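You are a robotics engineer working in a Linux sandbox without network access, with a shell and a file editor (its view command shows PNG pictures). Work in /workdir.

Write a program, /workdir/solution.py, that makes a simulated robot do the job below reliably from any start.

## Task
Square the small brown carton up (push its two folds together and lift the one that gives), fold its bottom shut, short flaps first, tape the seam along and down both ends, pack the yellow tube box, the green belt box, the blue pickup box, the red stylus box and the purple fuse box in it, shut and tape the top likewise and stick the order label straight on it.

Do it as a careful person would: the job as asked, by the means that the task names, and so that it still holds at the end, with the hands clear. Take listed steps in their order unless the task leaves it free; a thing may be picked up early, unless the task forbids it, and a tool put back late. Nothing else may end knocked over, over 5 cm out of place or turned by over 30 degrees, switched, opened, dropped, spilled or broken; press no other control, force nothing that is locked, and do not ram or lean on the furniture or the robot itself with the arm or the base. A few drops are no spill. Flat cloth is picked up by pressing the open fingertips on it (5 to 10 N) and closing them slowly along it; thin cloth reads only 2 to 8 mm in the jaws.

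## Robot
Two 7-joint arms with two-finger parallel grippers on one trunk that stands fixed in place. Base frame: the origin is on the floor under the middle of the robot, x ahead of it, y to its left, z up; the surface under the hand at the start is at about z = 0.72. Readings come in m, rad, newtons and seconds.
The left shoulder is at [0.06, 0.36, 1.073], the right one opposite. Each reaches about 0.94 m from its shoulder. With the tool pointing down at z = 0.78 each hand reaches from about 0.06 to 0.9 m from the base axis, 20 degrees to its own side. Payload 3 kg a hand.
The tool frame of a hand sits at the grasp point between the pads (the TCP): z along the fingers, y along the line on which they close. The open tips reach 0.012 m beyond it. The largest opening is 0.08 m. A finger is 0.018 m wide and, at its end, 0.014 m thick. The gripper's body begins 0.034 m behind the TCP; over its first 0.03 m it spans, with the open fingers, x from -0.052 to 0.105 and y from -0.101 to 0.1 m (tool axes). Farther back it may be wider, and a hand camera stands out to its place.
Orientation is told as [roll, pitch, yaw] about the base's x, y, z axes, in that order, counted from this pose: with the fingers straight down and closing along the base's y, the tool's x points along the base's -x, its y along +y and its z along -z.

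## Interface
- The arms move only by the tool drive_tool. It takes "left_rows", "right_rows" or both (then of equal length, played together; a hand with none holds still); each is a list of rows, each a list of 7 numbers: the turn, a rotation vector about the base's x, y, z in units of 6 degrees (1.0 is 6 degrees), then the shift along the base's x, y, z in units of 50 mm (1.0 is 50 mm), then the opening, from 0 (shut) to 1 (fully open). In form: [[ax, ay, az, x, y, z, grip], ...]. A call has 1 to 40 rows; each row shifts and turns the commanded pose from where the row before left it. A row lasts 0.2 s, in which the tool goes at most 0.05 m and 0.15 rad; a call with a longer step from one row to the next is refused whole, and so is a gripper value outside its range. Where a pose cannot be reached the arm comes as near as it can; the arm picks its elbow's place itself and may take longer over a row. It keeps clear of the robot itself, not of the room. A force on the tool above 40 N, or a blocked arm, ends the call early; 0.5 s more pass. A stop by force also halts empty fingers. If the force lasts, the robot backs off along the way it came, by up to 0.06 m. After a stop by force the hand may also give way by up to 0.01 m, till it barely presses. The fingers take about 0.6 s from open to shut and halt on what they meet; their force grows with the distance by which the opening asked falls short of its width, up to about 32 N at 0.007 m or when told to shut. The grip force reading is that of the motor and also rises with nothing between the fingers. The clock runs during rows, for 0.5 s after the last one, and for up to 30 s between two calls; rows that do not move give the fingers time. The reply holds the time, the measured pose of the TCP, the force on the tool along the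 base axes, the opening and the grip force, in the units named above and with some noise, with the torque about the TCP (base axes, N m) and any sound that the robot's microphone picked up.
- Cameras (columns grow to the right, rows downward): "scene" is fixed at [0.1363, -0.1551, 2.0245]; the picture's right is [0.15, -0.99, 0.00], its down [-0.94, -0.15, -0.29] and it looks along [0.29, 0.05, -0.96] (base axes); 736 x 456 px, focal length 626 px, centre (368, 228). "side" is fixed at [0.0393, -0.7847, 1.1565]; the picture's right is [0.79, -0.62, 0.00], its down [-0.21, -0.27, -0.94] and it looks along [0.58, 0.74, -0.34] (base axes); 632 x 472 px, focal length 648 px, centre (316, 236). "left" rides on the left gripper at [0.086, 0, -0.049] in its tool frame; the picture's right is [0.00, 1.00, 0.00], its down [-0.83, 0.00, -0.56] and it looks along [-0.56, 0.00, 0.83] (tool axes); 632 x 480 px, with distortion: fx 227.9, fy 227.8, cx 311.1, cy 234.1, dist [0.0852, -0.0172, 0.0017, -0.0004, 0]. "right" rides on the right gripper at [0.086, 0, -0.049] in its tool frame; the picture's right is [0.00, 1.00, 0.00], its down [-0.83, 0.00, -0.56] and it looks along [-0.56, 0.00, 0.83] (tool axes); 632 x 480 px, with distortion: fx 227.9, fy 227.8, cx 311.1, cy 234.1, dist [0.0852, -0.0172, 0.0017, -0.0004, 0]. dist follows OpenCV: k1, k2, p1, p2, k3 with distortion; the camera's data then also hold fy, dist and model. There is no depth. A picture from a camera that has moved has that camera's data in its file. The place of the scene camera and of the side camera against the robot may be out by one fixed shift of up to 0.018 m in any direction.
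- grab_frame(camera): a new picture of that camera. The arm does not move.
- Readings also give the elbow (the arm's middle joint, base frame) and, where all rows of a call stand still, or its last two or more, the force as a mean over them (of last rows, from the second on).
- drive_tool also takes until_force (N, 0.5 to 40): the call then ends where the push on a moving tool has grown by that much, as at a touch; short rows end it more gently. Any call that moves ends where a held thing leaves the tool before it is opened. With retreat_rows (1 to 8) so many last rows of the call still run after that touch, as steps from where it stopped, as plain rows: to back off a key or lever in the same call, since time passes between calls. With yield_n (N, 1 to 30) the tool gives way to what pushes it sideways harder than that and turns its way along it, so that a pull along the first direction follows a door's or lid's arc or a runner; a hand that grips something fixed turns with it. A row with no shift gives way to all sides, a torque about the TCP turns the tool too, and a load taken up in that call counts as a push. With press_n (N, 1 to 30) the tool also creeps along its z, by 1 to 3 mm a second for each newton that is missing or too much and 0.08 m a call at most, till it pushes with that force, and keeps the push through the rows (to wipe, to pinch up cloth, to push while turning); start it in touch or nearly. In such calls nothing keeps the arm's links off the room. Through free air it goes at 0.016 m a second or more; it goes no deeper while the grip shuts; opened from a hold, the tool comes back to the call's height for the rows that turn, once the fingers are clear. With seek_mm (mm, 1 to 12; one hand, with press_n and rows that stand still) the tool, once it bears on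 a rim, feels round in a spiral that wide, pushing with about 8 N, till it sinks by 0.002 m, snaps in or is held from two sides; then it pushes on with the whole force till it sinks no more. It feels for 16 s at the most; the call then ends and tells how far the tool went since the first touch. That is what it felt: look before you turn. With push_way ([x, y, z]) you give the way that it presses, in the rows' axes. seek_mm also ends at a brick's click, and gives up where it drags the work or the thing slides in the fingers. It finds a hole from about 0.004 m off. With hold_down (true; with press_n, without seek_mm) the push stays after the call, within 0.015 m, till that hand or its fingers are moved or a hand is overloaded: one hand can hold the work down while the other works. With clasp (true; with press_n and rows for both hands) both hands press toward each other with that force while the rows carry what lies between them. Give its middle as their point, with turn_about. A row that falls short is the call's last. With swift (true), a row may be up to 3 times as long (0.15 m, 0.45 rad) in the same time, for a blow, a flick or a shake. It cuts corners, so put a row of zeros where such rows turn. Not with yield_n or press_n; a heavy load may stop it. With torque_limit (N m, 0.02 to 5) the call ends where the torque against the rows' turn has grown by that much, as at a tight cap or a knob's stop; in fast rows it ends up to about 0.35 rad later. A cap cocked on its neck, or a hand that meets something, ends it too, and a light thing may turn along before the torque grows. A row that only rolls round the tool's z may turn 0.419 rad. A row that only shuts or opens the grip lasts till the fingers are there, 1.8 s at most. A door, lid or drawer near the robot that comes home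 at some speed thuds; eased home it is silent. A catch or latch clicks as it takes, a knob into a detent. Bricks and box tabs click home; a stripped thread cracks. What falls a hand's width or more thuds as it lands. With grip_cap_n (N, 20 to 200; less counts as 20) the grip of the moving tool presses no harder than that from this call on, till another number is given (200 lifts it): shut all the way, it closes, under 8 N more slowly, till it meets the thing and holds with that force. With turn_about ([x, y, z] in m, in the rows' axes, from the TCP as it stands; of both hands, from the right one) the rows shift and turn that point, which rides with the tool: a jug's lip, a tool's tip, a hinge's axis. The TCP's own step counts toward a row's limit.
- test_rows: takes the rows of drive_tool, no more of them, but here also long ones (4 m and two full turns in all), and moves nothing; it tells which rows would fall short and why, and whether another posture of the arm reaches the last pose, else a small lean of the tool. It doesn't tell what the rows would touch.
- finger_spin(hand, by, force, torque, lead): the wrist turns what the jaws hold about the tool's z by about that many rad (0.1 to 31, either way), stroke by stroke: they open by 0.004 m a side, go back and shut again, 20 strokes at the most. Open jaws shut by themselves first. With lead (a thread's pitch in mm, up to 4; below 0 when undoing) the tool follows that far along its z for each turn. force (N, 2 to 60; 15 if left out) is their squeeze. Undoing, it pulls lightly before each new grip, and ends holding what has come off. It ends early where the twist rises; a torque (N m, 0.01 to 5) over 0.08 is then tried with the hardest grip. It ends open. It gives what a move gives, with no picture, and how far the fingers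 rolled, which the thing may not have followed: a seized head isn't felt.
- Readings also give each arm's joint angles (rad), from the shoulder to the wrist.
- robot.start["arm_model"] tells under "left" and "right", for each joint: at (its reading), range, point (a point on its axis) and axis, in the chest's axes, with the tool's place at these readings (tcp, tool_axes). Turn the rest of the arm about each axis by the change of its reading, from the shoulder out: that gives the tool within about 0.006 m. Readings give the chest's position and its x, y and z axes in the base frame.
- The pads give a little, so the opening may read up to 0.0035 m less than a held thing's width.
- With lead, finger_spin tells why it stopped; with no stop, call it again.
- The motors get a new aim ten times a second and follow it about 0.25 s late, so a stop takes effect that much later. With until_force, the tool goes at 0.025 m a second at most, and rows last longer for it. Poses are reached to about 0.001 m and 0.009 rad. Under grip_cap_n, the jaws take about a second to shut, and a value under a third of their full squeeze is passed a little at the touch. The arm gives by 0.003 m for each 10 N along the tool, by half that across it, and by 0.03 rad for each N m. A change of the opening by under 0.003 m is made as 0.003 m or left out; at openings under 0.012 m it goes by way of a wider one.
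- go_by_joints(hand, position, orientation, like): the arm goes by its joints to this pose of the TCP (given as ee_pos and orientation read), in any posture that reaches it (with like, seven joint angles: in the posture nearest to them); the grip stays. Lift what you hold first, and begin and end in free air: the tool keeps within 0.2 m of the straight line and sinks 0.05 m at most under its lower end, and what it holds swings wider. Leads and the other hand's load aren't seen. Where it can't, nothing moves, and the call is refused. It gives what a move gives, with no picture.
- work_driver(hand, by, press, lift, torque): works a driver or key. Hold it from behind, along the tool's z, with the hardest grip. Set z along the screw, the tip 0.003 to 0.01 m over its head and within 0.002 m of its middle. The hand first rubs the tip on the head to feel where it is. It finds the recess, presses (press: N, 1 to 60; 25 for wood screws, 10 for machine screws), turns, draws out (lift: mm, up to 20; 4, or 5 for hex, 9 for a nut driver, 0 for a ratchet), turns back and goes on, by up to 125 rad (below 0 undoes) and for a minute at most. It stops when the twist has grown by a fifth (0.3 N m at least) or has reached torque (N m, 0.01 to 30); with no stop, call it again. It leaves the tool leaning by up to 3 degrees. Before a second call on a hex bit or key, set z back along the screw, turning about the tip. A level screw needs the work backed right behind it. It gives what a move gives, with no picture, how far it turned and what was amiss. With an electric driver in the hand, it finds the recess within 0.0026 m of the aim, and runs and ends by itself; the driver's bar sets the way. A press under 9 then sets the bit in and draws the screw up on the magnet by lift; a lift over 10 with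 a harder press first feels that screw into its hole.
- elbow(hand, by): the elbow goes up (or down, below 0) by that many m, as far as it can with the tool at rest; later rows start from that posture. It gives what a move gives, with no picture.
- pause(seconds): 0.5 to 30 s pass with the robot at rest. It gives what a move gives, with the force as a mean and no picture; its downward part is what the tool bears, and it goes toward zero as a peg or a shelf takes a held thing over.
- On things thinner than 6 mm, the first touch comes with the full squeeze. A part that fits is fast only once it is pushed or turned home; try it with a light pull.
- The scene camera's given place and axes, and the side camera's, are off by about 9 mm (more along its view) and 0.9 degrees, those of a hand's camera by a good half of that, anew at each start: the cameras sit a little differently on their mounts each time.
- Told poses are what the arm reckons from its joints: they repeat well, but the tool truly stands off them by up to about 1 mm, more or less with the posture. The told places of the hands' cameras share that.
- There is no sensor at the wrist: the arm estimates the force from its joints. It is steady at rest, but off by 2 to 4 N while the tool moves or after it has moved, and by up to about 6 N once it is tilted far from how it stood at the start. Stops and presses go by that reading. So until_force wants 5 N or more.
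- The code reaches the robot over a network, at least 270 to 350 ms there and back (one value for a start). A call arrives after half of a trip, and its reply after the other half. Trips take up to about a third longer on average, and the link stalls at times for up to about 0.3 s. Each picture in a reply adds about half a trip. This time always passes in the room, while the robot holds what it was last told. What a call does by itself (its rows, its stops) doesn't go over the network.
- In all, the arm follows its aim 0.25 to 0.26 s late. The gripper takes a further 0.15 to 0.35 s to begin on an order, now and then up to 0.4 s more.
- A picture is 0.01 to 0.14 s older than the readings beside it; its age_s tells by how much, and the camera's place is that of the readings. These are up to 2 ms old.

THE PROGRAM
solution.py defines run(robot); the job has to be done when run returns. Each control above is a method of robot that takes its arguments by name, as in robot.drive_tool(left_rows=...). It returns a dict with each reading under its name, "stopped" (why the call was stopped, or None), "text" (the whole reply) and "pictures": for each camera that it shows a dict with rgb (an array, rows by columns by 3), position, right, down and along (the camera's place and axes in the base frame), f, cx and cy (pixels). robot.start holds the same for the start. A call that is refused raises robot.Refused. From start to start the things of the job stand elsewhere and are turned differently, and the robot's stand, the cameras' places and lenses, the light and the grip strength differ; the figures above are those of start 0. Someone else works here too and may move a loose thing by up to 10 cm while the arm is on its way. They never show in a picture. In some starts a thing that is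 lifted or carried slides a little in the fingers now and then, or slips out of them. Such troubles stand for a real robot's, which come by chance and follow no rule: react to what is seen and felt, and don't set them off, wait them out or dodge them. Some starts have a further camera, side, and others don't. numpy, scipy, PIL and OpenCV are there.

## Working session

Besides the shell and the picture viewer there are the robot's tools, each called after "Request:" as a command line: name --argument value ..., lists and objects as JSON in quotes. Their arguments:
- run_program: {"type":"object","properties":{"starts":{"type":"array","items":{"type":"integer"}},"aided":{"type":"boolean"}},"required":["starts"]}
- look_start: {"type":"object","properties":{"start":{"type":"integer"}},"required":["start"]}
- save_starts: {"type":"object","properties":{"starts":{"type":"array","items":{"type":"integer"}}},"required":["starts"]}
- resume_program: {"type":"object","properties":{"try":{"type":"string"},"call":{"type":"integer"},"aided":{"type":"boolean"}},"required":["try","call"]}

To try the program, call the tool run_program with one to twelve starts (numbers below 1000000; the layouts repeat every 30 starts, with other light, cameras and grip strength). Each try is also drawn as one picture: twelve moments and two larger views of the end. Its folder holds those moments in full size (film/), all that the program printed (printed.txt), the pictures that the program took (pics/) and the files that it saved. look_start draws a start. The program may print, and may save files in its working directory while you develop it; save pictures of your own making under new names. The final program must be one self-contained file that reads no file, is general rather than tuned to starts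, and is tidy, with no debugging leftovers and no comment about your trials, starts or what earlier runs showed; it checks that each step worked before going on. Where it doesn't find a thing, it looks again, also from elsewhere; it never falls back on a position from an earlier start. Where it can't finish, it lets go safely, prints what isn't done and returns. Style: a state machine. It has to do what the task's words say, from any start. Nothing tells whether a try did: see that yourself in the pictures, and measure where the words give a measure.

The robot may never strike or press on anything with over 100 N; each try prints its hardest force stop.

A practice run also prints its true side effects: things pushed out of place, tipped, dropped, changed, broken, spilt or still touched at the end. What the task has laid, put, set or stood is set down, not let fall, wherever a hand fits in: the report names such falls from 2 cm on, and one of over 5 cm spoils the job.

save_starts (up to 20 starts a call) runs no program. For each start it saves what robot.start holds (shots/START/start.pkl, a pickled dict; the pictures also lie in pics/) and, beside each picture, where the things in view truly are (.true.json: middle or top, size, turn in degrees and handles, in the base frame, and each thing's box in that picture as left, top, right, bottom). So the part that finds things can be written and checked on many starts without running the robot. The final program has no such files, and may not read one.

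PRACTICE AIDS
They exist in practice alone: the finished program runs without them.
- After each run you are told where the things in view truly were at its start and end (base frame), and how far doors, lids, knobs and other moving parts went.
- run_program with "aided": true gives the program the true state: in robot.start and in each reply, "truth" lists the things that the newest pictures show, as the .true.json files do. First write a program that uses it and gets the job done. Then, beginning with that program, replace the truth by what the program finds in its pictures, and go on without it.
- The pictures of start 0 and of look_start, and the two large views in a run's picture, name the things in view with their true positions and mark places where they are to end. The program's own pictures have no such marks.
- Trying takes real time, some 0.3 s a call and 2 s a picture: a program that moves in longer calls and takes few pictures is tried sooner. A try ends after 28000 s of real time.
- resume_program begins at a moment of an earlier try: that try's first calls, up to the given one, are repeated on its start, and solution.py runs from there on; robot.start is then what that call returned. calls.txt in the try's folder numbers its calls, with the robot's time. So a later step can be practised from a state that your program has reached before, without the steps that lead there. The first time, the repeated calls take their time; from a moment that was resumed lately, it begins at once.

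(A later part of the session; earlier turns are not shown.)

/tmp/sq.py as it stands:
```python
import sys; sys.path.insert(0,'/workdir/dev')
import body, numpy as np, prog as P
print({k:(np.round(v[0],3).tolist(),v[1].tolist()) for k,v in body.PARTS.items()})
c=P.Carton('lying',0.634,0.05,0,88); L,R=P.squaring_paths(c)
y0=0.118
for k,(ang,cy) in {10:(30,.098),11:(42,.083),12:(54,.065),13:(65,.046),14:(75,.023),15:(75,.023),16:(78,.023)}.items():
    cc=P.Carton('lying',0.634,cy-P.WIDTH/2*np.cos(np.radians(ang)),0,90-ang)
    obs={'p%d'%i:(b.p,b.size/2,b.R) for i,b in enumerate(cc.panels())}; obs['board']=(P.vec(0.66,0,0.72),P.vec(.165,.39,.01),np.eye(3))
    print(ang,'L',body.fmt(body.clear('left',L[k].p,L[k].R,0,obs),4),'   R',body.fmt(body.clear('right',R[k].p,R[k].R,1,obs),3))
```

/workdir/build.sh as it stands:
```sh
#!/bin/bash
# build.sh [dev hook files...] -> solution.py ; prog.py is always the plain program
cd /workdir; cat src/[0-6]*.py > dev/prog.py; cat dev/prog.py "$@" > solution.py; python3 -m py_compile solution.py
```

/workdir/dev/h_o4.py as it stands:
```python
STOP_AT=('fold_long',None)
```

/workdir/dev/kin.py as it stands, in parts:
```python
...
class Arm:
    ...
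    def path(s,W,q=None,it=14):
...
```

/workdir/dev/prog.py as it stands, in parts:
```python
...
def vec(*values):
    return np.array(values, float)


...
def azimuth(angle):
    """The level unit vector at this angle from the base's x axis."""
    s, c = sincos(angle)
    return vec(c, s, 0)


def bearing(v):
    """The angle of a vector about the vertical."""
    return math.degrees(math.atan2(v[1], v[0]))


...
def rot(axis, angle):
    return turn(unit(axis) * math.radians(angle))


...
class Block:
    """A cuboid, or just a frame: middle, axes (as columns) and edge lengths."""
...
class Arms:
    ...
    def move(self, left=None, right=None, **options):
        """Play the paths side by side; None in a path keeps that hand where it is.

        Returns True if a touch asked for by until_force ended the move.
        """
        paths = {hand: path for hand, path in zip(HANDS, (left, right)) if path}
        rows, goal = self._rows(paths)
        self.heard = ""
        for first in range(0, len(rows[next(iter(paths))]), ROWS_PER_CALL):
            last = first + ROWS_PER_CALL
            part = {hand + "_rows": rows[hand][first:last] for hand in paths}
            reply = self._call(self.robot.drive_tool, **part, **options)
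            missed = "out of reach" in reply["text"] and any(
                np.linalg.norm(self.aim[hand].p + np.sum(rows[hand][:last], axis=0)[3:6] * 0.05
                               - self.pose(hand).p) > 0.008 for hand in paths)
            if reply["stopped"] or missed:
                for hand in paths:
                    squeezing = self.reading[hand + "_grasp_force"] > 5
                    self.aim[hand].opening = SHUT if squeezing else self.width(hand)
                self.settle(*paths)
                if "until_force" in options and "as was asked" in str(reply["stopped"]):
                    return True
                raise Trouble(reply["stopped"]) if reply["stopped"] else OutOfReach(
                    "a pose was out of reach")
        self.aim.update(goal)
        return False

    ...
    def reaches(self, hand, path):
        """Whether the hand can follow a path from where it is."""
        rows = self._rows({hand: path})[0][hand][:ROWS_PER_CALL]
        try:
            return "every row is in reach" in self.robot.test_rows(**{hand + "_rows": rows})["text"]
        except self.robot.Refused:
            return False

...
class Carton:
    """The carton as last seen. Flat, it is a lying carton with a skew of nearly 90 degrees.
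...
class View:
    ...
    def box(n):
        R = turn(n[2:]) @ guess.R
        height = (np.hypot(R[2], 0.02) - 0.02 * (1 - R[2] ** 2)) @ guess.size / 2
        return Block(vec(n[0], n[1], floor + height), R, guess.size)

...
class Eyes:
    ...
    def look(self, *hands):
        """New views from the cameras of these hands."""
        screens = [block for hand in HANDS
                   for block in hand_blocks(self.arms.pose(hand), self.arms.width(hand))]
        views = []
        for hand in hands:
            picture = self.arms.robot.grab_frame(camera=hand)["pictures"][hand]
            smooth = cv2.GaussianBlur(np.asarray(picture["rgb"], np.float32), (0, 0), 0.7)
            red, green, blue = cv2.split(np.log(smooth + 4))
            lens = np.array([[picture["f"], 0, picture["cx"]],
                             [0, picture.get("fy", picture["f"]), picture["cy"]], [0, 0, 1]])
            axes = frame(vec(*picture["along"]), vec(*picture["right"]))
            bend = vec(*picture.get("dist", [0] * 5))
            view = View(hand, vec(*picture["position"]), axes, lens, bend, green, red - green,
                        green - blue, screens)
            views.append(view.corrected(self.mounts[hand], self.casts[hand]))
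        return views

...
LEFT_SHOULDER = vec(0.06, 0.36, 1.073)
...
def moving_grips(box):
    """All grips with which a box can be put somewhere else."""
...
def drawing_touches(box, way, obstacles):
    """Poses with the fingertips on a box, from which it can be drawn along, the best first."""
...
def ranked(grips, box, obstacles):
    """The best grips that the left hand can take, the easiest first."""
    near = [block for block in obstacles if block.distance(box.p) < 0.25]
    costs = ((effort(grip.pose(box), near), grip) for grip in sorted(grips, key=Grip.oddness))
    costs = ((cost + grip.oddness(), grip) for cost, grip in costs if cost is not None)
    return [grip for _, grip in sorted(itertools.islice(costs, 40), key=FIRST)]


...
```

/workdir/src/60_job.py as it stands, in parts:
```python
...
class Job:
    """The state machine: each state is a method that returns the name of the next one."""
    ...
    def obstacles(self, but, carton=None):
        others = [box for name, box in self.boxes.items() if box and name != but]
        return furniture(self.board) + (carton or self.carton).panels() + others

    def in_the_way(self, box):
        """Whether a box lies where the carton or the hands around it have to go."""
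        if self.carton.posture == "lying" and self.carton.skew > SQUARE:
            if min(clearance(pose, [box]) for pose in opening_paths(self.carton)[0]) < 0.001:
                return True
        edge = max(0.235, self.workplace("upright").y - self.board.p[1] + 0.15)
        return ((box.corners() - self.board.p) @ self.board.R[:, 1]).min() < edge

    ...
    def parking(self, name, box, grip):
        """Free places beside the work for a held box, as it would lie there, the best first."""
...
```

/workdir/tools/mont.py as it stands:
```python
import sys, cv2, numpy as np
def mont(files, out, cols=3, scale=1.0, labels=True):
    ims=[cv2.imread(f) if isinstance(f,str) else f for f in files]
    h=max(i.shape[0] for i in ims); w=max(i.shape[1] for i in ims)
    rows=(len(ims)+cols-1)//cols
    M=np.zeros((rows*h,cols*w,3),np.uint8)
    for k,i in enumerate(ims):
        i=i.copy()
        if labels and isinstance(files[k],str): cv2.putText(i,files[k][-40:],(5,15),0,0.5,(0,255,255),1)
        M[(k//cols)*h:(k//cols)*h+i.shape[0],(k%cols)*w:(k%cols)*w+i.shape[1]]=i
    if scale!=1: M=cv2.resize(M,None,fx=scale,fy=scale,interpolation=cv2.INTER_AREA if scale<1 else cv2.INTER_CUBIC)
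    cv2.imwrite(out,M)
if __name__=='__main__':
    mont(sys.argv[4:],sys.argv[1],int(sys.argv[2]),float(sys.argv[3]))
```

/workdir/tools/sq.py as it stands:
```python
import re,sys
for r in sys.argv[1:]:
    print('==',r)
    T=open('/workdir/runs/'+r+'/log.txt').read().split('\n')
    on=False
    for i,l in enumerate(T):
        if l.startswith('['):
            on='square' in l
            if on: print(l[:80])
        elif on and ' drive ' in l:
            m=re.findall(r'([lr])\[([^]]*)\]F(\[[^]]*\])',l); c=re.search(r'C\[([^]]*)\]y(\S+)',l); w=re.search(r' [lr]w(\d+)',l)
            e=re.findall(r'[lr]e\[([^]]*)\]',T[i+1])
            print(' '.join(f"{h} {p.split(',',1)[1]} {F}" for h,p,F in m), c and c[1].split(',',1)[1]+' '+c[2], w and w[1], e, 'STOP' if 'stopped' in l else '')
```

```bash
cd /workdir; ls runs/106_start5026/pics | tail -22 | tr '\n' ' '; tail -50 runs/106_start5026/calls.txt | tr '\n' ';' | sed 's/drive_tool/d/g; s/grab_frame/g/g; s/test_rows/t/g'
```

```text
050_right.json 050_right.png 055_left.json 055_left.png 059_left.json 059_left.png 067_left.json 067_left.png 069_right.json 069_right.png 076_left.json 076_left.png 077_right.json 077_right.png 087_left.json 087_left.png 088_right.json 088_right.png 096_left.json 096_left.png 097_right.json 097_right.png 28 58.1 s d;29 61.3 s d;30 61.6 s g;31 65.6 s t;32 71.7 s d;33 74.1 s d;34 78.2 s d;35 81.7 s d;36 83.5 s go_by_joints;37 83.8 s g;38 84.3 s g;39 87.8 s d;40 91.0 s d;41 95.4 s go_by_joints;42 95.7 s g;43 101.2 s t;44 103.6 s d;45 103.9 s g;46 106.8 s d;47 111.6 s d;48 113.6 s d;49 116.8 s d;50 119.3 s go_by_joints;51 119.6 s g;52 120.1 s g;53 123.6 s d;54 127.8 s d;55 129.8 s d;56 133.0 s d;57 134.0 s go_by_joints;58 134.3 s g;59 134.8 s g;60 138.1 s d;61 142.4 s d;62 144.4 s d;63 147.4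 s d;64 148.5 s go_by_joints;65 152.3 s go_by_joints;66 152.6 s g;67 153.0 s g;68 156.7 s d;69 161.0 s d;70 163.0 s d;71 166.2 s d;72 167.2 s go_by_joints;73 168.2 s go_by_joints;74 168.5 s g;75 169.0 s g;76 171.3 s d;77 173.3 s d;
```

View /workdir/runs/106_start5026/film.png

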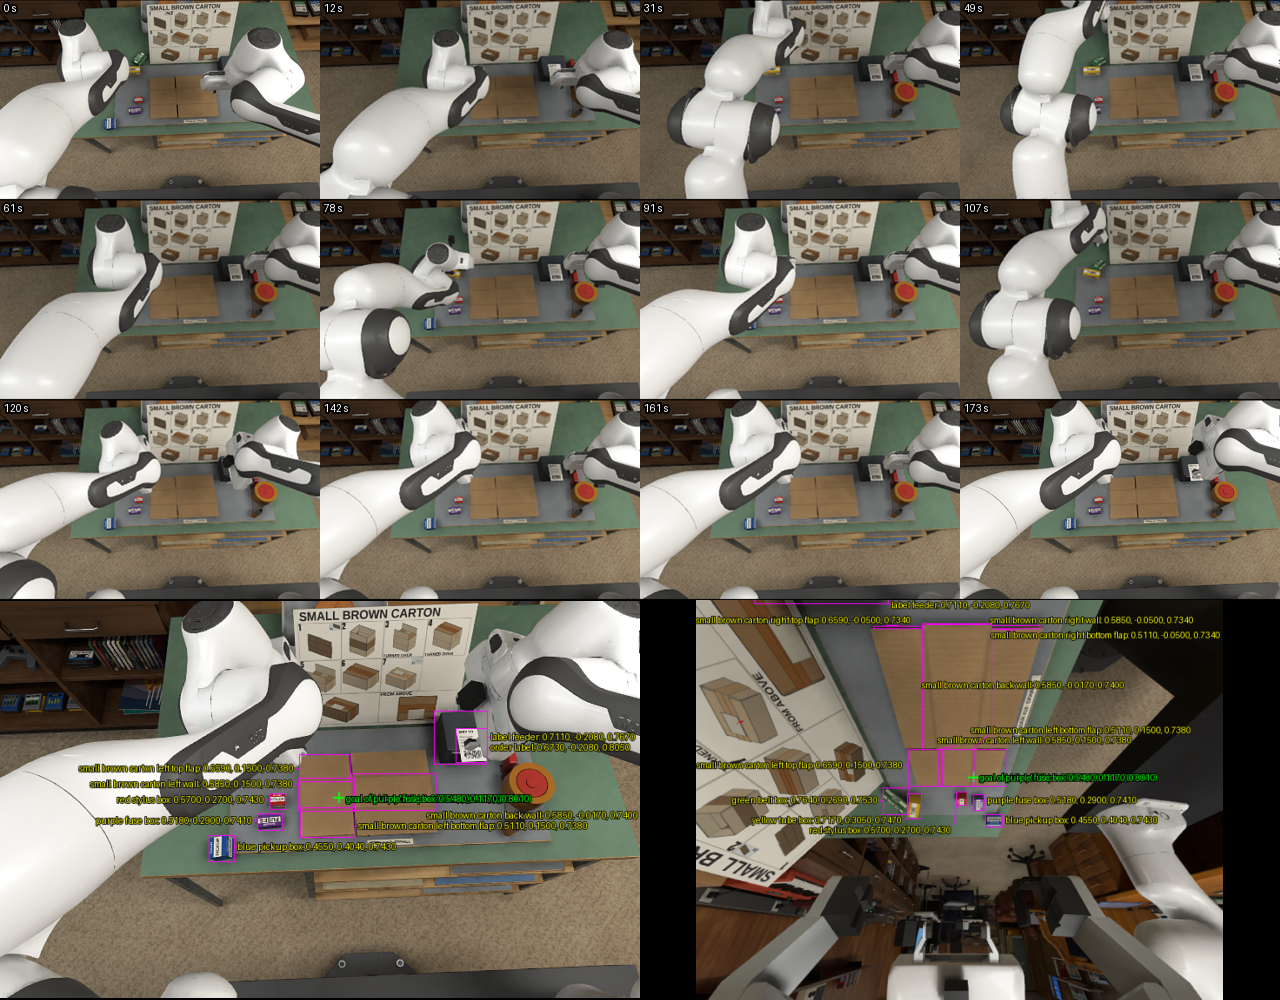

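```bash
cd /workdir && export OMP_NUM_THREADS=1 && cat > /tmp/t2.py <<'E'
import sys,time; sys.path.insert(0,'/workdir')
from dev.prog import *
j=Job.__new__(Job); j.board=Block(vec(0.61,0,0.73),np.eye(3),None)
j.carton=Carton('lying',0.585,0.05,0,88)
def B(x,y,z,yaw,size): return Block(vec(x,y,z),rot(Z,yaw),vec(*size))
for label,green,yellow in (('end',B(0.764,0.269,0.753,-27,(0.075,0.022,0.045)),B(0.717,0.305,0.747,-104,(0.085,0.034,0.034))),
   ('after slip?',B(0.80,0.265,0.7425,-30,(0.075,0.022,0.045)),B(0.735,0.305,0.747,-90,(0.085,0.034,0.034)))):
    j.boxes={'yellow tube box':yellow,'green belt box':green,'blue pickup box':B(0.455,0.404,0.743,2,(0.048,0.048,0.034)),'red stylus box':B(0.57,0.27,0.743,-90,(0.036,0.03,0.026)),'purple fuse box':B(0.518,0.29,0.741,93,(0.055,0.03,0.022))}
    name='green belt box'; box=j.boxes[name]
    print(label,{n:bool(j.in_the_way(b)) for n,b in j.boxes.items()})
    t=time.time(); gs=ranked(moving_grips(box),box,j.obstacles(name)); print(len(gs),time.time()-t)
    for g in gs[:8]: print('  ',g,len(j.parking(name,box,g)))
    way = azimuth(bearing(LEFT_SHOULDER - box.p)); print('draws',len(drawing_touches(box,way,j.obstacles(name))))
E
python3 /tmp/t2.py; python3 tools/mont.py /tmp/a.png 2 1.0 runs/106_start5026/pics/0{23,31,55,59}_left.png 2>&1 | tail -1; ls runs/106_start5026/pics | grep left.png | tr '\n' ' '
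```

```text
end {'yellow tube box': False, 'green belt box': False, 'blue pickup box': False, 'red stylus box': False, 'purple fuse box': False}
40 0.34587693214416504
   Grip(quarter_turns=2, depth=0.014, offset=np.float64(0.0), pitch=0, roll=0, yaw=0, lean=(0.0, 0.0, 0.0)) 42
   Grip(quarter_turns=2, depth=0.014, offset=np.float64(0.0), pitch=-18, roll=0, yaw=0, lean=(0.0, 0.0, 0.0)) 42
   Grip(quarter_turns=2, depth=0.014, offset=np.float64(-0.0235), pitch=0, roll=0, yaw=0, lean=(0.0, 0.0, 0.0)) 42
   Grip(quarter_turns=2, depth=0.009, offset=np.float64(0.0), pitch=0, roll=0, yaw=0, lean=(0.0, 0.0, 0.0)) 42
   Grip(quarter_turns=2, depth=0.014, offset=np.float64(0.0), pitch=0, roll=0, yaw=-13, lean=(0.0, 0.0, 0.0)) 42
   Grip(quarter_turns=2, depth=0.014, offset=np.float64(0.0), pitch=0, roll=10, yaw=0, lean=(0.0, 0.0, 0.0)) 42
   Grip(quarter_turns=2, depth=0.014, offset=np.float64(0.0), pitch=0, roll=-10, yaw=0, lean=(0.0, 0.0, 0.0)) 42
   Grip(quarter_turns=2, depth=0.014, offset=np.float64(0.0), pitch=-35, roll=0, yaw=0, lean=(0.0, 0.0, 0.0)) 36
draws 36
after slip? {'yellow tube box': False, 'green belt box': False, 'blue pickup box': False, 'red stylus box': False, 'purple fuse box': False}
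40 0.33745360374450684
   Grip(quarter_turns=2, depth=0.014, offset=np.float64(0.0), pitch=0, roll=0, yaw=0, lean=(0.0, 0.0, 0.0)) 42
   Grip(quarter_turns=2, depth=0.014, offset=np.float64(0.0), pitch=-18, roll=0, yaw=0, lean=(0.0, 0.0, 0.0)) 42
   Grip(quarter_turns=2, depth=0.014, offset=np.float64(0.0235), pitch=0, roll=0, yaw=0, lean=(0.0, 0.0, 0.0)) 42
   Grip(quarter_turns=2, depth=0.009, offset=np.float64(0.0), pitch=0, roll=0, yaw=0, lean=(0.0, 0.0, 0.0)) 42
   Grip(quarter_turns=2, depth=0.014, offset=np.float64(0.0), pitch=0, roll=0, yaw=-13, lean=(0.0, 0.0, 0.0)) 42
   Grip(quarter_turns=2, depth=0.014, offset=np.float64(0.0), pitch=0, roll=-10, yaw=0, lean=(0.0, 0.0, 0.0)) 42
   Grip(quarter_turns=2, depth=0.009, offset=np.float64(0.0), pitch=-18, roll=0, yaw=0, lean=(0.0, 0.0, 0.0)) 42
   Grip(quarter_turns=2, depth=0.014, offset=np.float64(0.0), pitch=0, roll=0, yaw=13, lean=(0.0, 0.0, 0.0)) 42
draws 8
AttributeError: 'NoneType' object has no attribute 'shape'
000_left.png 002_left.png 006_left.png 010_left.png 016_left.png 021_left.png 034_left.png 039_left.png 049_left.png 055_left.png 059_left.png 067_left.png 076_left.png 087_left.png 096_left.png 
```

```bash
cd /workdir && echo "
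STOP_AT=(None,None); MAX_TROUBLES=5" > dev/h_o4.py; ./build.sh dev/h_log.py dev/h_cmp.py dev/h_o4.py
```

```text
(no output)
```

Request:
run_program --starts '[5020,5026,5027,5028,5029]' --aided true

```text
start 5020: the program ran to its end; ended at 718 s after 291 calls; force stops 0; side effects: none; picture: runs/107_start5020/film.png
truly, at the start (base frame, m): small brown carton middle [0.577, -0.035, 0.732], turned -91.0 degrees; yellow tube box middle [0.729, 0.151, 0.747], turned -91.0 degrees; small brown carton inside top [0.54, -0.034, 0.801], turned -91.0 degrees; green belt box middle [0.649, 0.152, 0.741], turned -91.0 degrees; blue pickup box middle [0.659, 0.252, 0.743], turned -4.0 degrees; red stylus box middle [0.719, 0.0, 0.743], turned -103.0 degrees; purple fuse box middle [0.519, 0.133, 0.741], turned -72.0 degrees; order label middle [0.661, -0.361, 0.805], turned -91.0 degrees; label feeder middle [0.699, -0.362, 0.767], turned -91.0 degrees; small brown carton right top flap middle [0.649, -0.203, 0.734], turned to -0.0 degrees (shut 90.0, open 0.0); small brown carton right wall middle [0.575, -0.203, 0.734], turned to 2.0 degrees (shut 90.0, open 0.0); small brown carton back top flap middle [0.653, -0.171, 0.74], turned to 0.0 degrees (shut 90.0, open 0.0); small brown carton back wall middle [0.576, -0.17, 0.74], turned to 178.0 degrees (shut 90.0, open 0.0); red tape gun middle [0.598, -0.488, 0.759], turned 179.0 degrees; small brown carton right bottom flap middle [0.502, -0.201, 0.734], turned to -0.0 degrees (shut 90.0, open 0.0); small brown carton left top flap middle [0.651, -0.003, 0.738], turned to 0.0 degrees (shut 90.0, open 0.0)
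truly, at the end (base frame, m): small brown carton middle [0.567, -0.138, 0.775], turned -168.0 degrees; yellow tube box middle [0.597, -0.054, 0.754], turned 12.0 degrees; small brown carton inside top [0.553, -0.07, 0.738], turned -168.0 degrees; green belt box middle [0.596, -0.054, 0.782], turned 12.0 degrees; blue pickup box middle [0.492, -0.079, 0.754], turned -169.0 degrees; red stylus box middle [0.54, -0.085, 0.746], turned 102.0 degrees; purple fuse box middle [0.493, -0.079, 0.782], turned -169.0 degrees; order label middle [0.541, -0.036, 0.82], turned -78.0 degrees; small brown carton back top flap middle [0.539, -0.037, 0.818], turned to 90.3 degrees (shut 90.0, open 0.0); small brown carton front top flap middle [0.56, -0.104, 0.818], turned to 90.3 degrees (shut 90.0, open 0.0); small brown carton back wall middle [0.532, -0.004, 0.775], turned to 92.9 degrees (shut 90.0, open 0.0); small brown carton right top flap middle [0.483, -0.083, 0.814], turned to 90.0 degrees (shut 90.0, open 0.0); small brown carton left top flap middle [0.616, -0.058, 0.814], turned to 90.0 degrees (shut 90.0, open 0.0); packing job board middle [0.601, -0.153, 0.725], turned -91.0 degrees; small brown carton left wall middle [0.649, -0.049, 0.775], turned to 87.1 degrees (shut 90.0, open 0.0); small brown carton right wall middle [0.45, -0.092, 0.775], turned to 87.1 degrees (shut 90.0, open 0.0)
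truly, parts that move: small brown carton right top flap turns from 90 (shut) to 0 (open) degrees: -0 at the start, -0 to 90 on the way, 90 at the end; small brown carton right wall turns from 90 (shut) to 0 (open) degrees: 2 at the start, 2 to 90.1 on the way, 87.1 at the end; small brown carton back top flap turns from 90 (shut) to 0 (open) degrees: 0 at the start, -100.5 to 90.3 on the way, 90.3 at the end; small brown carton back wall turns from 90 (shut) to 0 (open) degrees: 178 at the start, 89.9 to 178 on the way, 92.9 at the end; small brown carton right bottom flap turns from 90 (shut) to 0 (open) degrees: -0 at the start, -0 to 90.5 on the way, 89.7 at the end; small brown carton left top flap turns from 90 (shut) to 0 (open) degrees: 0 at the start, 0 to 90 on the way, 90 at the end; small brown carton left bottom flap turns from 90 (shut) to 0 (open) degrees: 0 at the start, 0 to 90 on the way, 89.7 at the end; small brown carton back bottom flap turns from 90 (shut) to 0 (open) degrees: 0 at the start, -1.5 to 90.3 on the way, 90 at the end
In 'pack': the fingers met something at the blue pickup box
The carton is packed, taped and labelled.

start 5026: the program ran to its end; ended at 673 s after 276 calls; force stops 0; side effects: none; picture: runs/107_start5026/film.png
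truly, at the start (base frame, m): small brown carton middle [0.585, 0.118, 0.732], turned -90.0 degrees; yellow tube box middle [0.735, 0.305, 0.747], turned -90.0 degrees; small brown carton inside top [0.548, 0.117, 0.801], turned -90.0 degrees; green belt box middle [0.813, 0.267, 0.736], turned -33.0 degrees; blue pickup box middle [0.455, 0.404, 0.743], turned 2.0 degrees; red stylus box middle [0.57, 0.27, 0.743], turned -90.0 degrees; purple fuse box middle [0.518, 0.29, 0.741], turned 93.0 degrees; order label middle [0.673, -0.208, 0.805], turned -90.0 degrees; small brown carton back bottom flap middle [0.507, -0.017, 0.74], turned to 0.0 degrees (shut 90.0, open 0.0); small brown carton right bottom flap middle [0.511, -0.05, 0.734], turned to -0.0 degrees (shut 90.0, open 0.0); small brown carton back wall middle [0.585, -0.017, 0.74], turned to 178.0 degrees (shut 90.0, open 0.0); packing job board middle [0.61, 0.0, 0.725], turned -90.0 degrees; small brown carton left wall middle [0.585, 0.15, 0.738], turned to 2.0 degrees (shut 90.0, open 0.0); small brown carton back top flap middle [0.663, -0.017, 0.74], turned to 0.0 degrees (shut 90.0, open 0.0); small brown carton left bottom flap middle [0.511, 0.15, 0.738], turned to 0.0 degrees (shut 90.0, open 0.0); small brown carton front bottom flap middle [0.507, 0.118, 0.732], turned to 0.0 degrees (shut 90.0, open 0.0)
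truly, at the end (base frame, m): small brown carton middle [0.574, -0.044, 0.775], turned -170.0 degrees; yellow tube box middle [0.604, 0.037, 0.754], turned 10.0 degrees; small brown carton inside top [0.562, 0.024, 0.738], turned -170.0 degrees; green belt box middle [0.603, 0.038, 0.782], turned 9.0 degrees; blue pickup box middle [0.501, 0.019, 0.754], turned -81.0 degrees; red stylus box middle [0.548, 0.008, 0.746], turned 99.0 degrees; purple fuse box middle [0.501, 0.017, 0.782], turned 9.0 degrees; order label middle [0.552, 0.059, 0.82], turned -80.0 degrees; small brown carton back top flap middle [0.55, 0.057, 0.818], turned to 90.3 degrees (shut 90.0, open 0.0); small brown carton front top flap middle [0.568, -0.01, 0.818], turned to 90.3 degrees (shut 90.0, open 0.0); small brown carton back wall middle [0.544, 0.091, 0.775], turned to 92.9 degrees (shut 90.0, open 0.0); small brown carton right top flap middle [0.492, 0.013, 0.814], turned to 90.0 degrees (shut 90.0, open 0.0); small brown carton left top flap middle [0.626, 0.033, 0.814], turned to 90.0 degrees (shut 90.0, open 0.0); label feeder middle [0.711, -0.208, 0.767], turned -90.0 degrees; small brown carton left wall middle [0.659, 0.041, 0.775], turned to 87.1 degrees (shut 90.0, open 0.0); small brown carton right wall middle [0.459, 0.006, 0.775], turned to 87.1 degrees (shut 90.0, open 0.0)
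truly, parts that move: small brown carton back bottom flap turns from 90 (shut) to 0 (open) degrees: 0 at the start, -1.5 to 90.3 on the way, 90 at the end; small brown carton right bottom flap turns from 90 (shut) to 0 (open) degrees: -0 at the start, -0 to 90 on the way, 89.7 at the end; small brown carton back wall turns from 90 (shut) to 0 (open) degrees: 178 at the start, 89 to 178 on the way, 92.9 at the end; small brown carton left wall turns from 90 (shut) to 0 (open) degrees: 2 at the start, 2 to 91 on the way, 87.1 at the end; small brown carton back top flap turns from 90 (shut) to 0 (open) degrees: 0 at the start, -100.2 to 90.3 on the way, 90.3 at the end; small brown carton left bottom flap turns from 90 (shut) to 0 (open) degrees: 0 at the start, 0 to 90 on the way, 89.7 at the end; small brown carton front bottom flap turns from 90 (shut) to 0 (open) degrees: 0 at the start, 0 to 90.4 on the way, 90 at the end; small brown carton left top flap turns from 90 (shut) to 0 (open) degrees: 0 at the start, 0 to 90.4 on the way, 90 at the end
The carton is packed, taped and labelled.

start 5027: the program ran to its end; ended at 675 s after 255 calls; force stops 0; side effects: none; picture: runs/107_start5027/film.png
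truly, at the start (base frame, m): small brown carton middle [0.533, 0.059, 0.732], turned -90.0 degrees; yellow tube box middle [0.764, 0.254, 0.737], turned 95.0 degrees; small brown carton inside top [0.496, 0.059, 0.801], turned -90.0 degrees; green belt box middle [0.602, 0.246, 0.741], turned -90.0 degrees; blue pickup box middle [0.517, 0.291, 0.747], turned -90.0 degrees; red stylus box middle [0.518, 0.211, 0.743], turned -90.0 degrees; purple fuse box middle [0.449, 0.233, 0.741], turned -73.0 degrees; order label middle [0.621, -0.267, 0.805], turned -90.0 degrees; label feeder middle [0.659, -0.266, 0.767], turned -90.0 degrees; carton leaflet middle [0.833, -0.05, 0.853], turned -90.0 degrees; small brown carton back top flap middle [0.611, -0.076, 0.74], turned to 0.0 degrees (shut 90.0, open 0.0); small brown carton back wall middle [0.533, -0.076, 0.74], turned to 178.0 degrees (shut 90.0, open 0.0); packing job board middle [0.558, -0.059, 0.725], turned -90.0 degrees; small brown carton front top flap middle [0.61, 0.059, 0.732], turned to 0.0 degrees (shut 90.0, open 0.0); small brown carton right bottom flap middle [0.459, -0.109, 0.734], turned to -0.0 degrees (shut 90.0, open 0.0); small brown carton back bottom flap middle [0.456, -0.076, 0.74], turned to 0.0 degrees (shut 90.0, open 0.0)
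truly, at the end (base frame, m): small brown carton middle [0.529, -0.059, 0.775], turned -161.0 degrees; yellow tube box middle [0.549, 0.027, 0.754], turned -161.0 degrees; small brown carton inside top [0.507, 0.007, 0.738], turned -161.0 degrees; green belt box middle [0.552, 0.031, 0.782], turned 19.0 degrees; blue pickup box middle [0.453, -0.006, 0.754], turned -163.0 degrees; red stylus box middle [0.495, -0.006, 0.748], turned 101.0 degrees; purple fuse box middle [0.452, -0.007, 0.782], turned -162.0 degrees; order label middle [0.493, 0.037, 0.82], turned -70.0 degrees; small brown carton back top flap middle [0.49, 0.038, 0.818], turned to 90.3 degrees (shut 90.0, open 0.0); small brown carton front top flap middle [0.518, -0.026, 0.818], turned to 90.3 degrees (shut 90.0, open 0.0); small brown carton back wall middle [0.479, 0.07, 0.775], turned to 92.8 degrees (shut 90.0, open 0.0); small brown carton left top flap middle [0.569, 0.026, 0.814], turned to 90.0 degrees (shut 90.0, open 0.0); small brown carton right top flap middle [0.44, -0.014, 0.814], turned to 90.0 degrees (shut 90.0, open 0.0); small brown carton left wall middle [0.601, 0.039, 0.775], turned to 87.2 degrees (shut 90.0, open 0.0); small brown carton right wall middle [0.408, -0.027, 0.775], turned to 87.2 degrees (shut 90.0, open 0.0); label feeder middle [0.66, -0.267, 0.767], turned -90.0 degrees
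truly, parts that move: small brown carton back top flap turns from 90 (shut) to 0 (open) degrees: 0 at the start, -101.1 to 90.3 on the way, 90.3 at the end; small brown carton back wall turns from 90 (shut) to 0 (open) degrees: 178 at the start, 89 to 178 on the way, 92.8 at the end; small brown carton front top flap turns from 90 (shut) to 0 (open) degrees: 0 at the start, -100.6 to 90.3 on the way, 90.3 at the end; small brown carton right bottom flap turns from 90 (shut) to 0 (open) degrees: -0 at the start, -0 to 91.4 on the way, 89.7 at the end; small brown carton back bottom flap turns from 90 (shut) to 0 (open) degrees: 0 at the start, -1.5 to 90.3 on the way, 90 at the end; small brown carton left bottom flap turns from 90 (shut) to 0 (open) degrees: 0 at the start, 0 to 91.2 on the way, 89.7 at the end; small brown carton left wall turns from 90 (shut) to 0 (open) degrees: 2 at the start, 2 to 91 on the way, 87.2 at the end; small brown carton front bottom flap turns from 90 (shut) to 0 (open) degrees: 0 at the start, 0 to 90.4 on the way, 90.1 at the end
The carton is packed, taped and labelled.

start 5028: the program ran to its end; ended at 172 s after 72 calls; force stops 2, the hardest at 40 N; side effects: none; picture: runs/107_start5028/film.png
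truly, at the start (base frame, m): small brown carton middle [0.485, -0.082, 0.732], turned -90.0 degrees; yellow tube box middle [0.635, 0.105, 0.747], turned -90.0 degrees; small brown carton inside top [0.448, -0.083, 0.801], turned -90.0 degrees; green belt box middle [0.555, 0.105, 0.741], turned -90.0 degrees; blue pickup box middle [0.4, 0.169, 0.747], turned -16.0 degrees; red stylus box middle [0.719, 0.081, 0.733], turned -126.0 degrees; purple fuse box middle [0.384, 0.066, 0.741], turned -66.0 degrees; order label middle [0.573, -0.408, 0.805], turned -90.0 degrees; small brown carton back top flap middle [0.563, -0.217, 0.74], turned to 0.0 degrees (shut 90.0, open 0.0); small brown carton back wall middle [0.485, -0.217, 0.74], turned to 178.0 degrees (shut 90.0, open 0.0); carton leaflet middle [0.783, -0.2, 0.853], turned -90.0 degrees; packing job board middle [0.51, -0.2, 0.725], turned -90.0 degrees; label feeder middle [0.611, -0.408, 0.767], turned -90.0 degrees; small brown carton front top flap middle [0.563, -0.082, 0.732], turned to 0.0 degrees (shut 90.0, open 0.0); small brown carton back bottom flap middle [0.407, -0.217, 0.74], turned to 0.0 degrees (shut 90.0, open 0.0); small brown carton left top flap middle [0.559, -0.05, 0.738], turned to 0.0 degrees (shut 90.0, open 0.0)
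truly, at the end (base frame, m): small brown carton middle [0.485, -0.224, 0.732], turned -86.0 degrees; yellow tube box middle [0.635, 0.105, 0.747], turned -90.0 degrees; small brown carton inside top [0.448, -0.227, 0.801], turned -86.0 degrees; green belt box middle [0.555, 0.105, 0.741], turned -90.0 degrees; blue pickup box middle [0.4, 0.169, 0.747], turned -16.0 degrees; red stylus box middle [0.719, 0.081, 0.733], turned -126.0 degrees; purple fuse box middle [0.384, 0.066, 0.741], turned -66.0 degrees; order label middle [0.573, -0.408, 0.805], turned -90.0 degrees; small brown carton back bottom flap middle [0.409, -0.242, 0.87], turned to 0.0 degrees (shut 90.0, open 0.0); small brown carton back wall middle [0.486, -0.236, 0.87], turned to 95.3 degrees (shut 90.0, open 0.0); small brown carton right bottom flap middle [0.42, -0.337, 0.801], turned to -0.0 degrees (shut 90.0, open 0.0); small brown carton left bottom flap middle [0.404, -0.134, 0.801], turned to 0.0 degrees (shut 90.0, open 0.0); small brown carton back top flap middle [0.563, -0.231, 0.87], turned to 0.1 degrees (shut 90.0, open 0.0); small brown carton right wall middle [0.493, -0.332, 0.801], turned to 84.7 degrees (shut 90.0, open 0.0); small brown carton left wall middle [0.478, -0.129, 0.801], turned to 84.7 degrees (shut 90.0, open 0.0); small brown carton front bottom flap middle [0.408, -0.23, 0.732], turned to 0.4 degrees (shut 90.0, open 0.0)
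truly, parts that move: small brown carton back top flap turns from 90 (shut) to 0 (open) degrees: 0 at the start, 0 to 0.1 on the way, 0.1 at the end; small brown carton back wall turns from 90 (shut) to 0 (open) degrees: 178 at the start, 85.1 to 178 on the way, 95.3 at the end; small brown carton front top flap turns from 90 (shut) to 0 (open) degrees: 0 at the start, 0 to 0 on the way, 0 at the end; small brown carton back bottom flap turns from 90 (shut) to 0 (open) degrees: 0 at the start, 0 to 0 on the way, 0 at the end; small brown carton left top flap turns from 90 (shut) to 0 (open) degrees: 0 at the start, 0 to 0.1 on the way, 0.1 at the end; small brown carton left bottom flap turns from 90 (shut) to 0 (open) degrees: 0 at the start, 0 to 0 on the way, 0 at the end; small brown carton left wall turns from 90 (shut) to 0 (open) degrees: 2 at the start, 2 to 94.9 on the way, 84.7 at the end; small brown carton right wall turns from 90 (shut) to 0 (open) degrees: 2 at the start, 2 to 94.9 on the way, 84.7 at the end
In 'square': stopped in row 8 (right hand): the force on the tool passed its limit at 40 N (the readings are from after the stop); the commanded pose is now the measured one
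In 'square': stopped in row 14 (right hand): the force on the tool passed its limit at 40 N (the readings are from after the stop); the commanded pose is now the measured one
In 'stand': a pose was out of reach
While withdrawing: a pose was out of reach
In 'stand': a pose was out of reach
While withdrawing: a pose was out of reach
In 'stand': a pose was out of reach
While withdrawing: a pose was out of reach
stop at stand a pose was out of reach

start 5029: the program ran to its end; ended at 748 s after 290 calls; force stops 1, the hardest at 40 N; side effects: none; picture: runs/107_start5029/film.png
truly, at the start (base frame, m): small brown carton middle [0.485, 0.068, 0.732], turned -90.0 degrees; yellow tube box middle [0.635, 0.255, 0.747], turned -90.0 degrees; small brown carton inside top [0.448, 0.067, 0.801], turned -90.0 degrees; green belt box middle [0.716, 0.251, 0.731], turned 174.0 degrees; blue pickup box middle [0.39, 0.348, 0.745], turned 95.0 degrees; red stylus box middle [0.64, -0.009, 0.743], turned 28.0 degrees; purple fuse box middle [0.383, 0.217, 0.741], turned 101.0 degrees; order label middle [0.573, -0.258, 0.805], turned -90.0 degrees; small brown carton back bottom flap middle [0.407, -0.067, 0.74], turned to 0.0 degrees (shut 90.0, open 0.0); small brown carton back wall middle [0.485, -0.067, 0.74], turned to 178.0 degrees (shut 90.0, open 0.0); small brown carton right bottom flap middle [0.411, -0.1, 0.734], turned to -0.0 degrees (shut 90.0, open 0.0); small brown carton right wall middle [0.485, -0.1, 0.734], turned to 2.0 degrees (shut 90.0, open 0.0); small brown carton front bottom flap middle [0.407, 0.068, 0.732], turned to 0.0 degrees (shut 90.0, open 0.0); packing job board middle [0.51, -0.05, 0.725], turned -90.0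 degrees; small brown carton left bottom flap middle [0.411, 0.1, 0.738], turned to 0.0 degrees (shut 90.0, open 0.0); small brown carton back top flap middle [0.563, -0.067, 0.74], turned to 0.0 degrees (shut 90.0, open 0.0)
truly, at the end (base frame, m): small brown carton middle [0.494, -0.03, 0.775], turned -151.0 degrees; yellow tube box middle [0.498, 0.059, 0.754], turned 28.0 degrees; small brown carton inside top [0.46, 0.031, 0.738], turned -151.0 degrees; green belt box middle [0.498, 0.058, 0.782], turned -152.0 degrees; blue pickup box middle [0.401, 0.006, 0.754], turned 28.0 degrees; red stylus box middle [0.452, 0.011, 0.746], turned 119.0 degrees; purple fuse box middle [0.405, 0.005, 0.782], turned 28.0 degrees; order label middle [0.439, 0.06, 0.82], turned -61.0 degrees; small brown carton front top flap middle [0.477, 0.0, 0.818], turned to 90.3 degrees (shut 90.0, open 0.0); small brown carton back top flap middle [0.438, 0.058, 0.818], turned to 90.3 degrees (shut 90.0, open 0.0); small brown carton back wall middle [0.421, 0.088, 0.775], turned to 92.9 degrees (shut 90.0, open 0.0); small brown carton left top flap middle [0.517, 0.06, 0.814], turned to 90.0 degrees (shut 90.0, open 0.0); small brown carton right top flap middle [0.397, -0.002, 0.814], turned to 90.0 degrees (shut 90.0, open 0.0); packing job board middle [0.51, -0.05, 0.725], turned -90.0 degrees; small brown carton right wall middle [0.368, -0.02, 0.775], turned to 87.1 degrees (shut 90.0, open 0.0); small brown carton left wall middle [0.546, 0.078, 0.775], turned to 87.1 degrees (shut 90.0, open 0.0)
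truly, parts that move: small brown carton back bottom flap turns from 90 (shut) to 0 (open) degrees: 0 at the start, -1.5 to 90.3 on the way, 90 at the end; small brown carton back wall turns from 90 (shut) to 0 (open) degrees: 178 at the start, 90.2 to 178 on the way, 92.9 at the end; small brown carton right bottom flap turns from 90 (shut) to 0 (open) degrees: -0 at the start, -0 to 90 on the way, 89.7 at the end; small brown carton right wall turns from 90 (shut) to 0 (open) degrees: 2 at the start, 2 to 89.8 on the way, 87.1 at the end; small brown carton front bottom flap turns from 90 (shut) to 0 (open) degrees: 0 at the start, 0 to 90.4 on the way, 90.1 at the end; small brown carton left bottom flap turns from 90 (shut) to 0 (open) degrees: 0 at the start, 0 to 90 on the way, 89.7 at the end; small brown carton back top flap turns from 90 (shut) to 0 (open) degrees: 0 at the start, -100.2 to 90.3 on the way, 90.3 at the end; small brown carton left wall turns from 90 (shut) to 0 (open) degrees: 2 at the start, 2 to 89.8 on the way, 87.1 at the end
In 'square': stopped in row 10 (right hand): the force on the tool passed its limit at 40 N (the readings are from after the stop); the commanded pose is now the measured one
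In 'pack': the yellow tube box is not between the fingers
The carton is packed, taped and labelled.
```

```bash
cd /workdir; python3 tools/sq.py 107_start5028 107_start5029 | cut -c1-170; grep -n "stand t" -A9 runs/107_start5028/log.txt | grep -v "~ " | sed 's/  C\[.*\]y[-0-9]*t[0-9]*//' | cut -c1-330 | head -30
```

```text
== 107_start5028
[1] square t=15 lying 0.486 -0.151 y-0.2 s88 [0 0 0 0]
l 0.0309,0.7446 [0,-1,0] r -0.2864,0.7554 [0,-3,0] -0.082,0.732 -90t0 2 ['0.2,0.1,0.1', '-0.7,-0.0,-1.2'] 
l 0.026,0.7444 [-1,20,4] r -0.2799,0.756 [-2,-24,-1] -0.083,0.732 -90t0 2 ['1.2,10.2,-0.1', '0.0,-8.5,-0.6'] 
l -0.0346,0.7474 [1,12,-1] r -0.2842,0.8659 [0,-6,6] -0.149,0.737 -90t3 60 [] 
l -0.0589,0.7483 [0,10,0] r -0.284,0.8786 [-1,-4,6] -0.173,0.738 -90t4 73 ['1.6,5.0,-0.1', '-0.0,-1.7,1.6'] 
l -0.0577,0.7452 [0,2,-1] r -0.2801,0.8765 [1,-2,0] -0.173,0.736 -90t2 72 [] STOP
l -0.025,1.0605 [0,0,0] -0.156,0.732 -88t0 38 ['-0.5,-0.5,0.5'] 
r -0.2799,1.0605 [0,-1,0] -0.156,0.732 -88t0 38 ['-0.3,0.2,0.5'] 
[3] square t=63 lying 0.487 -0.210 y1.6 s52 [0 0 0 0]
l -0.049,0.7508 [-2,2,5] r -0.3331,0.8364 [0,0,0] -0.156,0.732 -88t0 38 ['-0.2,-1.6,3.2', '0.8,-0.3,1.2'] 
l -0.0966,0.7496 [1,2,0] r -0.3303,0.8754 [1,-2,2] -0.209,0.732 -88t0 64 [] STOP
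l -0.0636,1.0584 [0,1,0] -0.172,0.734 -87t1 41 ['-0.1,-0.4,-1.6'] 
r -0.3297,1.0603 [0,-1,-1] -0.172,0.734 -87t1 41 ['-0.1,0.6,0.3'] 
[5] square t=88 lying 0.488 -0.224 y2.8 s48 [0 0 0 0]
l -0.0647,0.7505 [0,2,7] r -0.3432,0.8428 [0,-1,2] -0.173,0.734 -87t1 41 ['-0.5,0.7,2.5', '-0.6,0.6,-0.1'] 
l -0.117,0.7488 [0,6,3] r -0.3376,0.8774 [1,-1,-1] -0.233,0.732 -84t0 74 ['0.8,2.6,0.4', '-0.6,0.9,0.4'] 
l -0.0836,0.7882 [0,0,0] r -0.2869,0.8808 [-6,-3,11] -0.233,0.732 -85t0 95 ['-0.7,1.0,-0.2', '-0.8,0.5,4.3'] 
l -0.0391,0.9085 [1,0,1] r -0.2921,0.903 [0,0,-2] -0.224,0.732 -86t0 85 [] 
l -0.0392,0.9085 [1,-1,1] r -0.3032,0.932 [-1,0,-2] -0.224,0.732 -86t0 85 ['-0.1,0.5,0.1', '0.5,0.7,-0.1'] 
== 107_start5029
[3] square t=65 lying 0.485 -0.001 y-0.3 s87 [0 0 0 0]
l 0.1808,0.7453 [-1,1,1] r -0.1359,0.7567 [1,-1,1] 0.068,0.732 -90t0 2 ['-0.6,-0.0,0.8', '1.0,0.4,-1.1'] 
l 0.1753,0.7455 [0,24,4] r -0.1299,0.7558 [-1,-24,2] 0.067,0.732 -90t0 2 ['-0.4,9.5,1.0', '0.9,-8.6,-2.0'] 
l 0.109,0.7494 [1,13,0] r -0.1332,0.8699 [-1,-7,10] -0.005,0.739 -90t4 64 [] 
l 0.0923,0.7497 [0,15,-2] r -0.1329,0.8779 [-2,-7,11] -0.022,0.739 -90t4 73 ['1.7,6.1,1.3', '1.7,-0.7,0.9'] 
l 0.094,0.7498 [1,1,-1] r -0.1266,0.8747 [-2,-4,3] -0.02,0.732 -91t0 70 [] STOP
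l 0.1278,1.0596 [0,0,-4] 0.021,0.732 -91t0 28 ['-0.9,0.3,-0.4'] 
r -0.1264,1.0604 [0,-1,0] 0.021,0.732 -91t0 28 ['0.3,0.2,0.4'] 
[5] square t=104 lying 0.487 -0.039 y-0.9 s62 [0 0 0 0]
l 0.1365,0.7455 [0,0,1] r -0.1682,0.814 [-2,-1,1] 0.021,0.732 -91t0 28 ['-0.3,-0.2,-0.9', '1.0,-0.5,-1.1'] 
l 0.0612,0.7473 [2,12,-1] r -0.1657,0.8782 [-1,-6,9] -0.053,0.738 -90t3 72 ['1.6,5.9,-1.1', '1.6,-2.9,1.2'] 
l 0.0896,0.788 [1,0,-2] r -0.1124,0.8823 [-1,-3,17] -0.052,0.732 -91t0 90 ['-1.2,-0.7,-0.4', '1.7,-0.7,5.8'] 
l 0.135,0.9079 [0,0,-2] r -0.1171,0.9014 [-2,-1,1] -0.053,0.732 -91t0 86 [] 
l 0.135,0.9079 [0,0,-2] r -0.129,0.9306 [0,-2,-1] -0.053,0.732 -91t0 86 ['-0.2,-0.3,-0.5', '0.2,-0.8,-1.5'] 
63:[7] stand t=121 lying 0.487 -0.231 y4.2 s6 [0 0 0 0]
64-  #40 t125 drive l[0.3768,-0.1446,1.0299]F[0,1,1]w0.048 r[0.6182,-0.3909,1.0879]F[3,0,1]w0.0801 bbf0 btf0 bw95 lbf0 ltf0 lw85 rbf-0 rtf1
66-  #41 t128 go_by l[0.3268,-0.2448,0.9996]F[2,1,-1]w0.048 bbf0 btf0 bw95 fbf0 lbf0 lw85 rbf-0 rw85
67-  #42 t129 drive l[0.3269,-0.2449,0.9966]F[2,1,-1]w0.048  left hand out of reach, approached as far as the arm can: row 1 (row 1: the arm would meet the other arm; short by 0.019 m and 0.122 rad) C[0.485,-0.224,0.732]y-86t0 bbf0 btf0 bw95 fbf0 lbf0 lw85 rbf-0 rw85
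68-  TROUBLE a pose was out of reach
69-  #43 t130 drive l[0.327,-0.2447,0.9965]F[2,0,-1]w0.0579  left hand out of reach, approached as far as the arm can: row 3 (row 3: the arm would meet the other arm; short by 0.017 m and 0.0 rad) C[0.485,-0.224,0.732]y-86t0 bbf0 btf0 bw95 fbf0 lbf0 lw85 rbf-0 rw85
70-  #44 t132 drive r[0.6181,-0.3908,1.0878]F[3,0,1]w0.0801 bbf0 btf0 bw95 fbf0 lbf0 lw85 rbf-0 rw85
72-[8] assess t=132 lying 0.487 -0.231 y4.2 s6 [0 0 0 0]
--
77:[9] stand t=135 lying 0.487 -0.231 y4.1 s6 [0 0 0 0]
78-  #49 t139 drive l[0.3767,-0.1452,1.0294]F[-1,0,0]w0.048 r[0.619,-0.3906,1.0872]F[0,0,0]w0.0801 bbf0 btf0 bw95 lbf0 ltf0 lw85 rbf-0 rtf1
80-  #50 t142 go_by l[0.3263,-0.2452,0.9989]F[1,0,-1]w0.048 bbf0 btf0 bw95 fbf0 lbf0 lw85 rbf-0 rw85
81-  #51 t143 drive l[0.3269,-0.2447,0.9964]F[1,0,0]w0.048  left hand out of reach, approached as far as the arm can: row 1 (row 1: the arm would meet the other arm; short by 0.019 m and 0.122 rad) C[0.485,-0.224,0.732]y-86t0 bbf0 btf0 bw95 fbf0 lbf0 lw85 rbf-0 rw85
82-  TROUBLE a pose was out of reach
83-  #52 t144 drive l[0.3272,-0.2447,0.9967]F[1,-1,-1]w0.0579  left hand out of reach, approached as far as the arm can: row 3 (row 3: the arm would meet the other arm; short by 0.017 m and 0.0 rad) C[0.485,-0.224,0.732]y-86t0 bbf0 btf0 bw95 fbf0 lbf0 lw85 rbf-0 rw85
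84-  #53 t146 drive r[0.6188,-0.3905,1.0873]F[0,0,0]w0.0801 bbf0 btf0 bw95 fbf0 lbf0 lw85 rbf-0 rw85
86-[10] assess t=146 lying 0.487 -0.231 y4.1 s6 [0 0 0 0]
--
91:[11] stand t=149 lying 0.487 -0.231 y4.2 s6 [0 0 0 0]
92-  #58 t153 drive l[0.3766,-0.1448,1.0295]F[0,0,0]w0.048 r[0.6187,-0.3909,1.0878]F[1,-1,2]w0.0801 bbf0 btf0 bw95 lbf0 ltf0 lw85 rbf-0 rtf1
94-  #59 t156 go_by l[0.3261,-0.245,0.9997]F[2,1,-3]w0.048 bbf0 btf0 bw95 fbf0 lbf0 lw85 rbf-0 rw85
95-  #60 t157 drive l[0.3265,-0.2448,0.9983]F[2,1,-2]w0.048  left hand out of reach, approached as far as the arm can: row 1 (row 1: the arm would meet the other arm; short by 0.021 m and 0.122 rad) C[0.485,-0.224,0.732]y-86t0 bbf0 btf0 bw95 fbf0 lbf0 lw85 rbf-0 rw85
96-  TROUBLE a pose was out of reach
97-  #61 t158 drive l[0.3264,-0.2449,0.9982]F[2,2,-2]w0.0579  left hand out of reach, approached as far as the arm can: row 3 (row 3: the arm would meet the other arm; short by 0.017 m and 0.0 rad) C[0.485,-0.224,0.732]y-86t0 bbf0 btf0 bw95 fbf0 lbf0 lw85 rbf-0 rw85
98-  #62 t160 drive r[0.6187,-0.3912,1.0875]F[1,-1,2]w0.0801 bbf0 btf0 bw95 fbf0 lbf0 lw85 rbf-0 rw85
100-[12] assess t=160 lying 0.487 -0.231 y4.2 s6 [0 0 0 0]
--
105:[13] stand t=163 lying 0.487 -0.231 y4.1 s6 [0 0 0 0]
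106-  #67 t167 drive l[0.3767,-0.1436,1.0297]F[0,0,-1]w0.048 r[0.618,-0.39,1.0868]F[1,-1,1]w0.0801 bbf0 btf0 bw95 lbf0 ltf0 lw85 rbf-0 rtf1
108-  #68 t170 go_by l[0.3269,-0.2445,0.9993]F[2,0,-1]w0.048 bbf0 btf0 bw95 fbf0 lbf0 lw85 rbf-0 rw85
```

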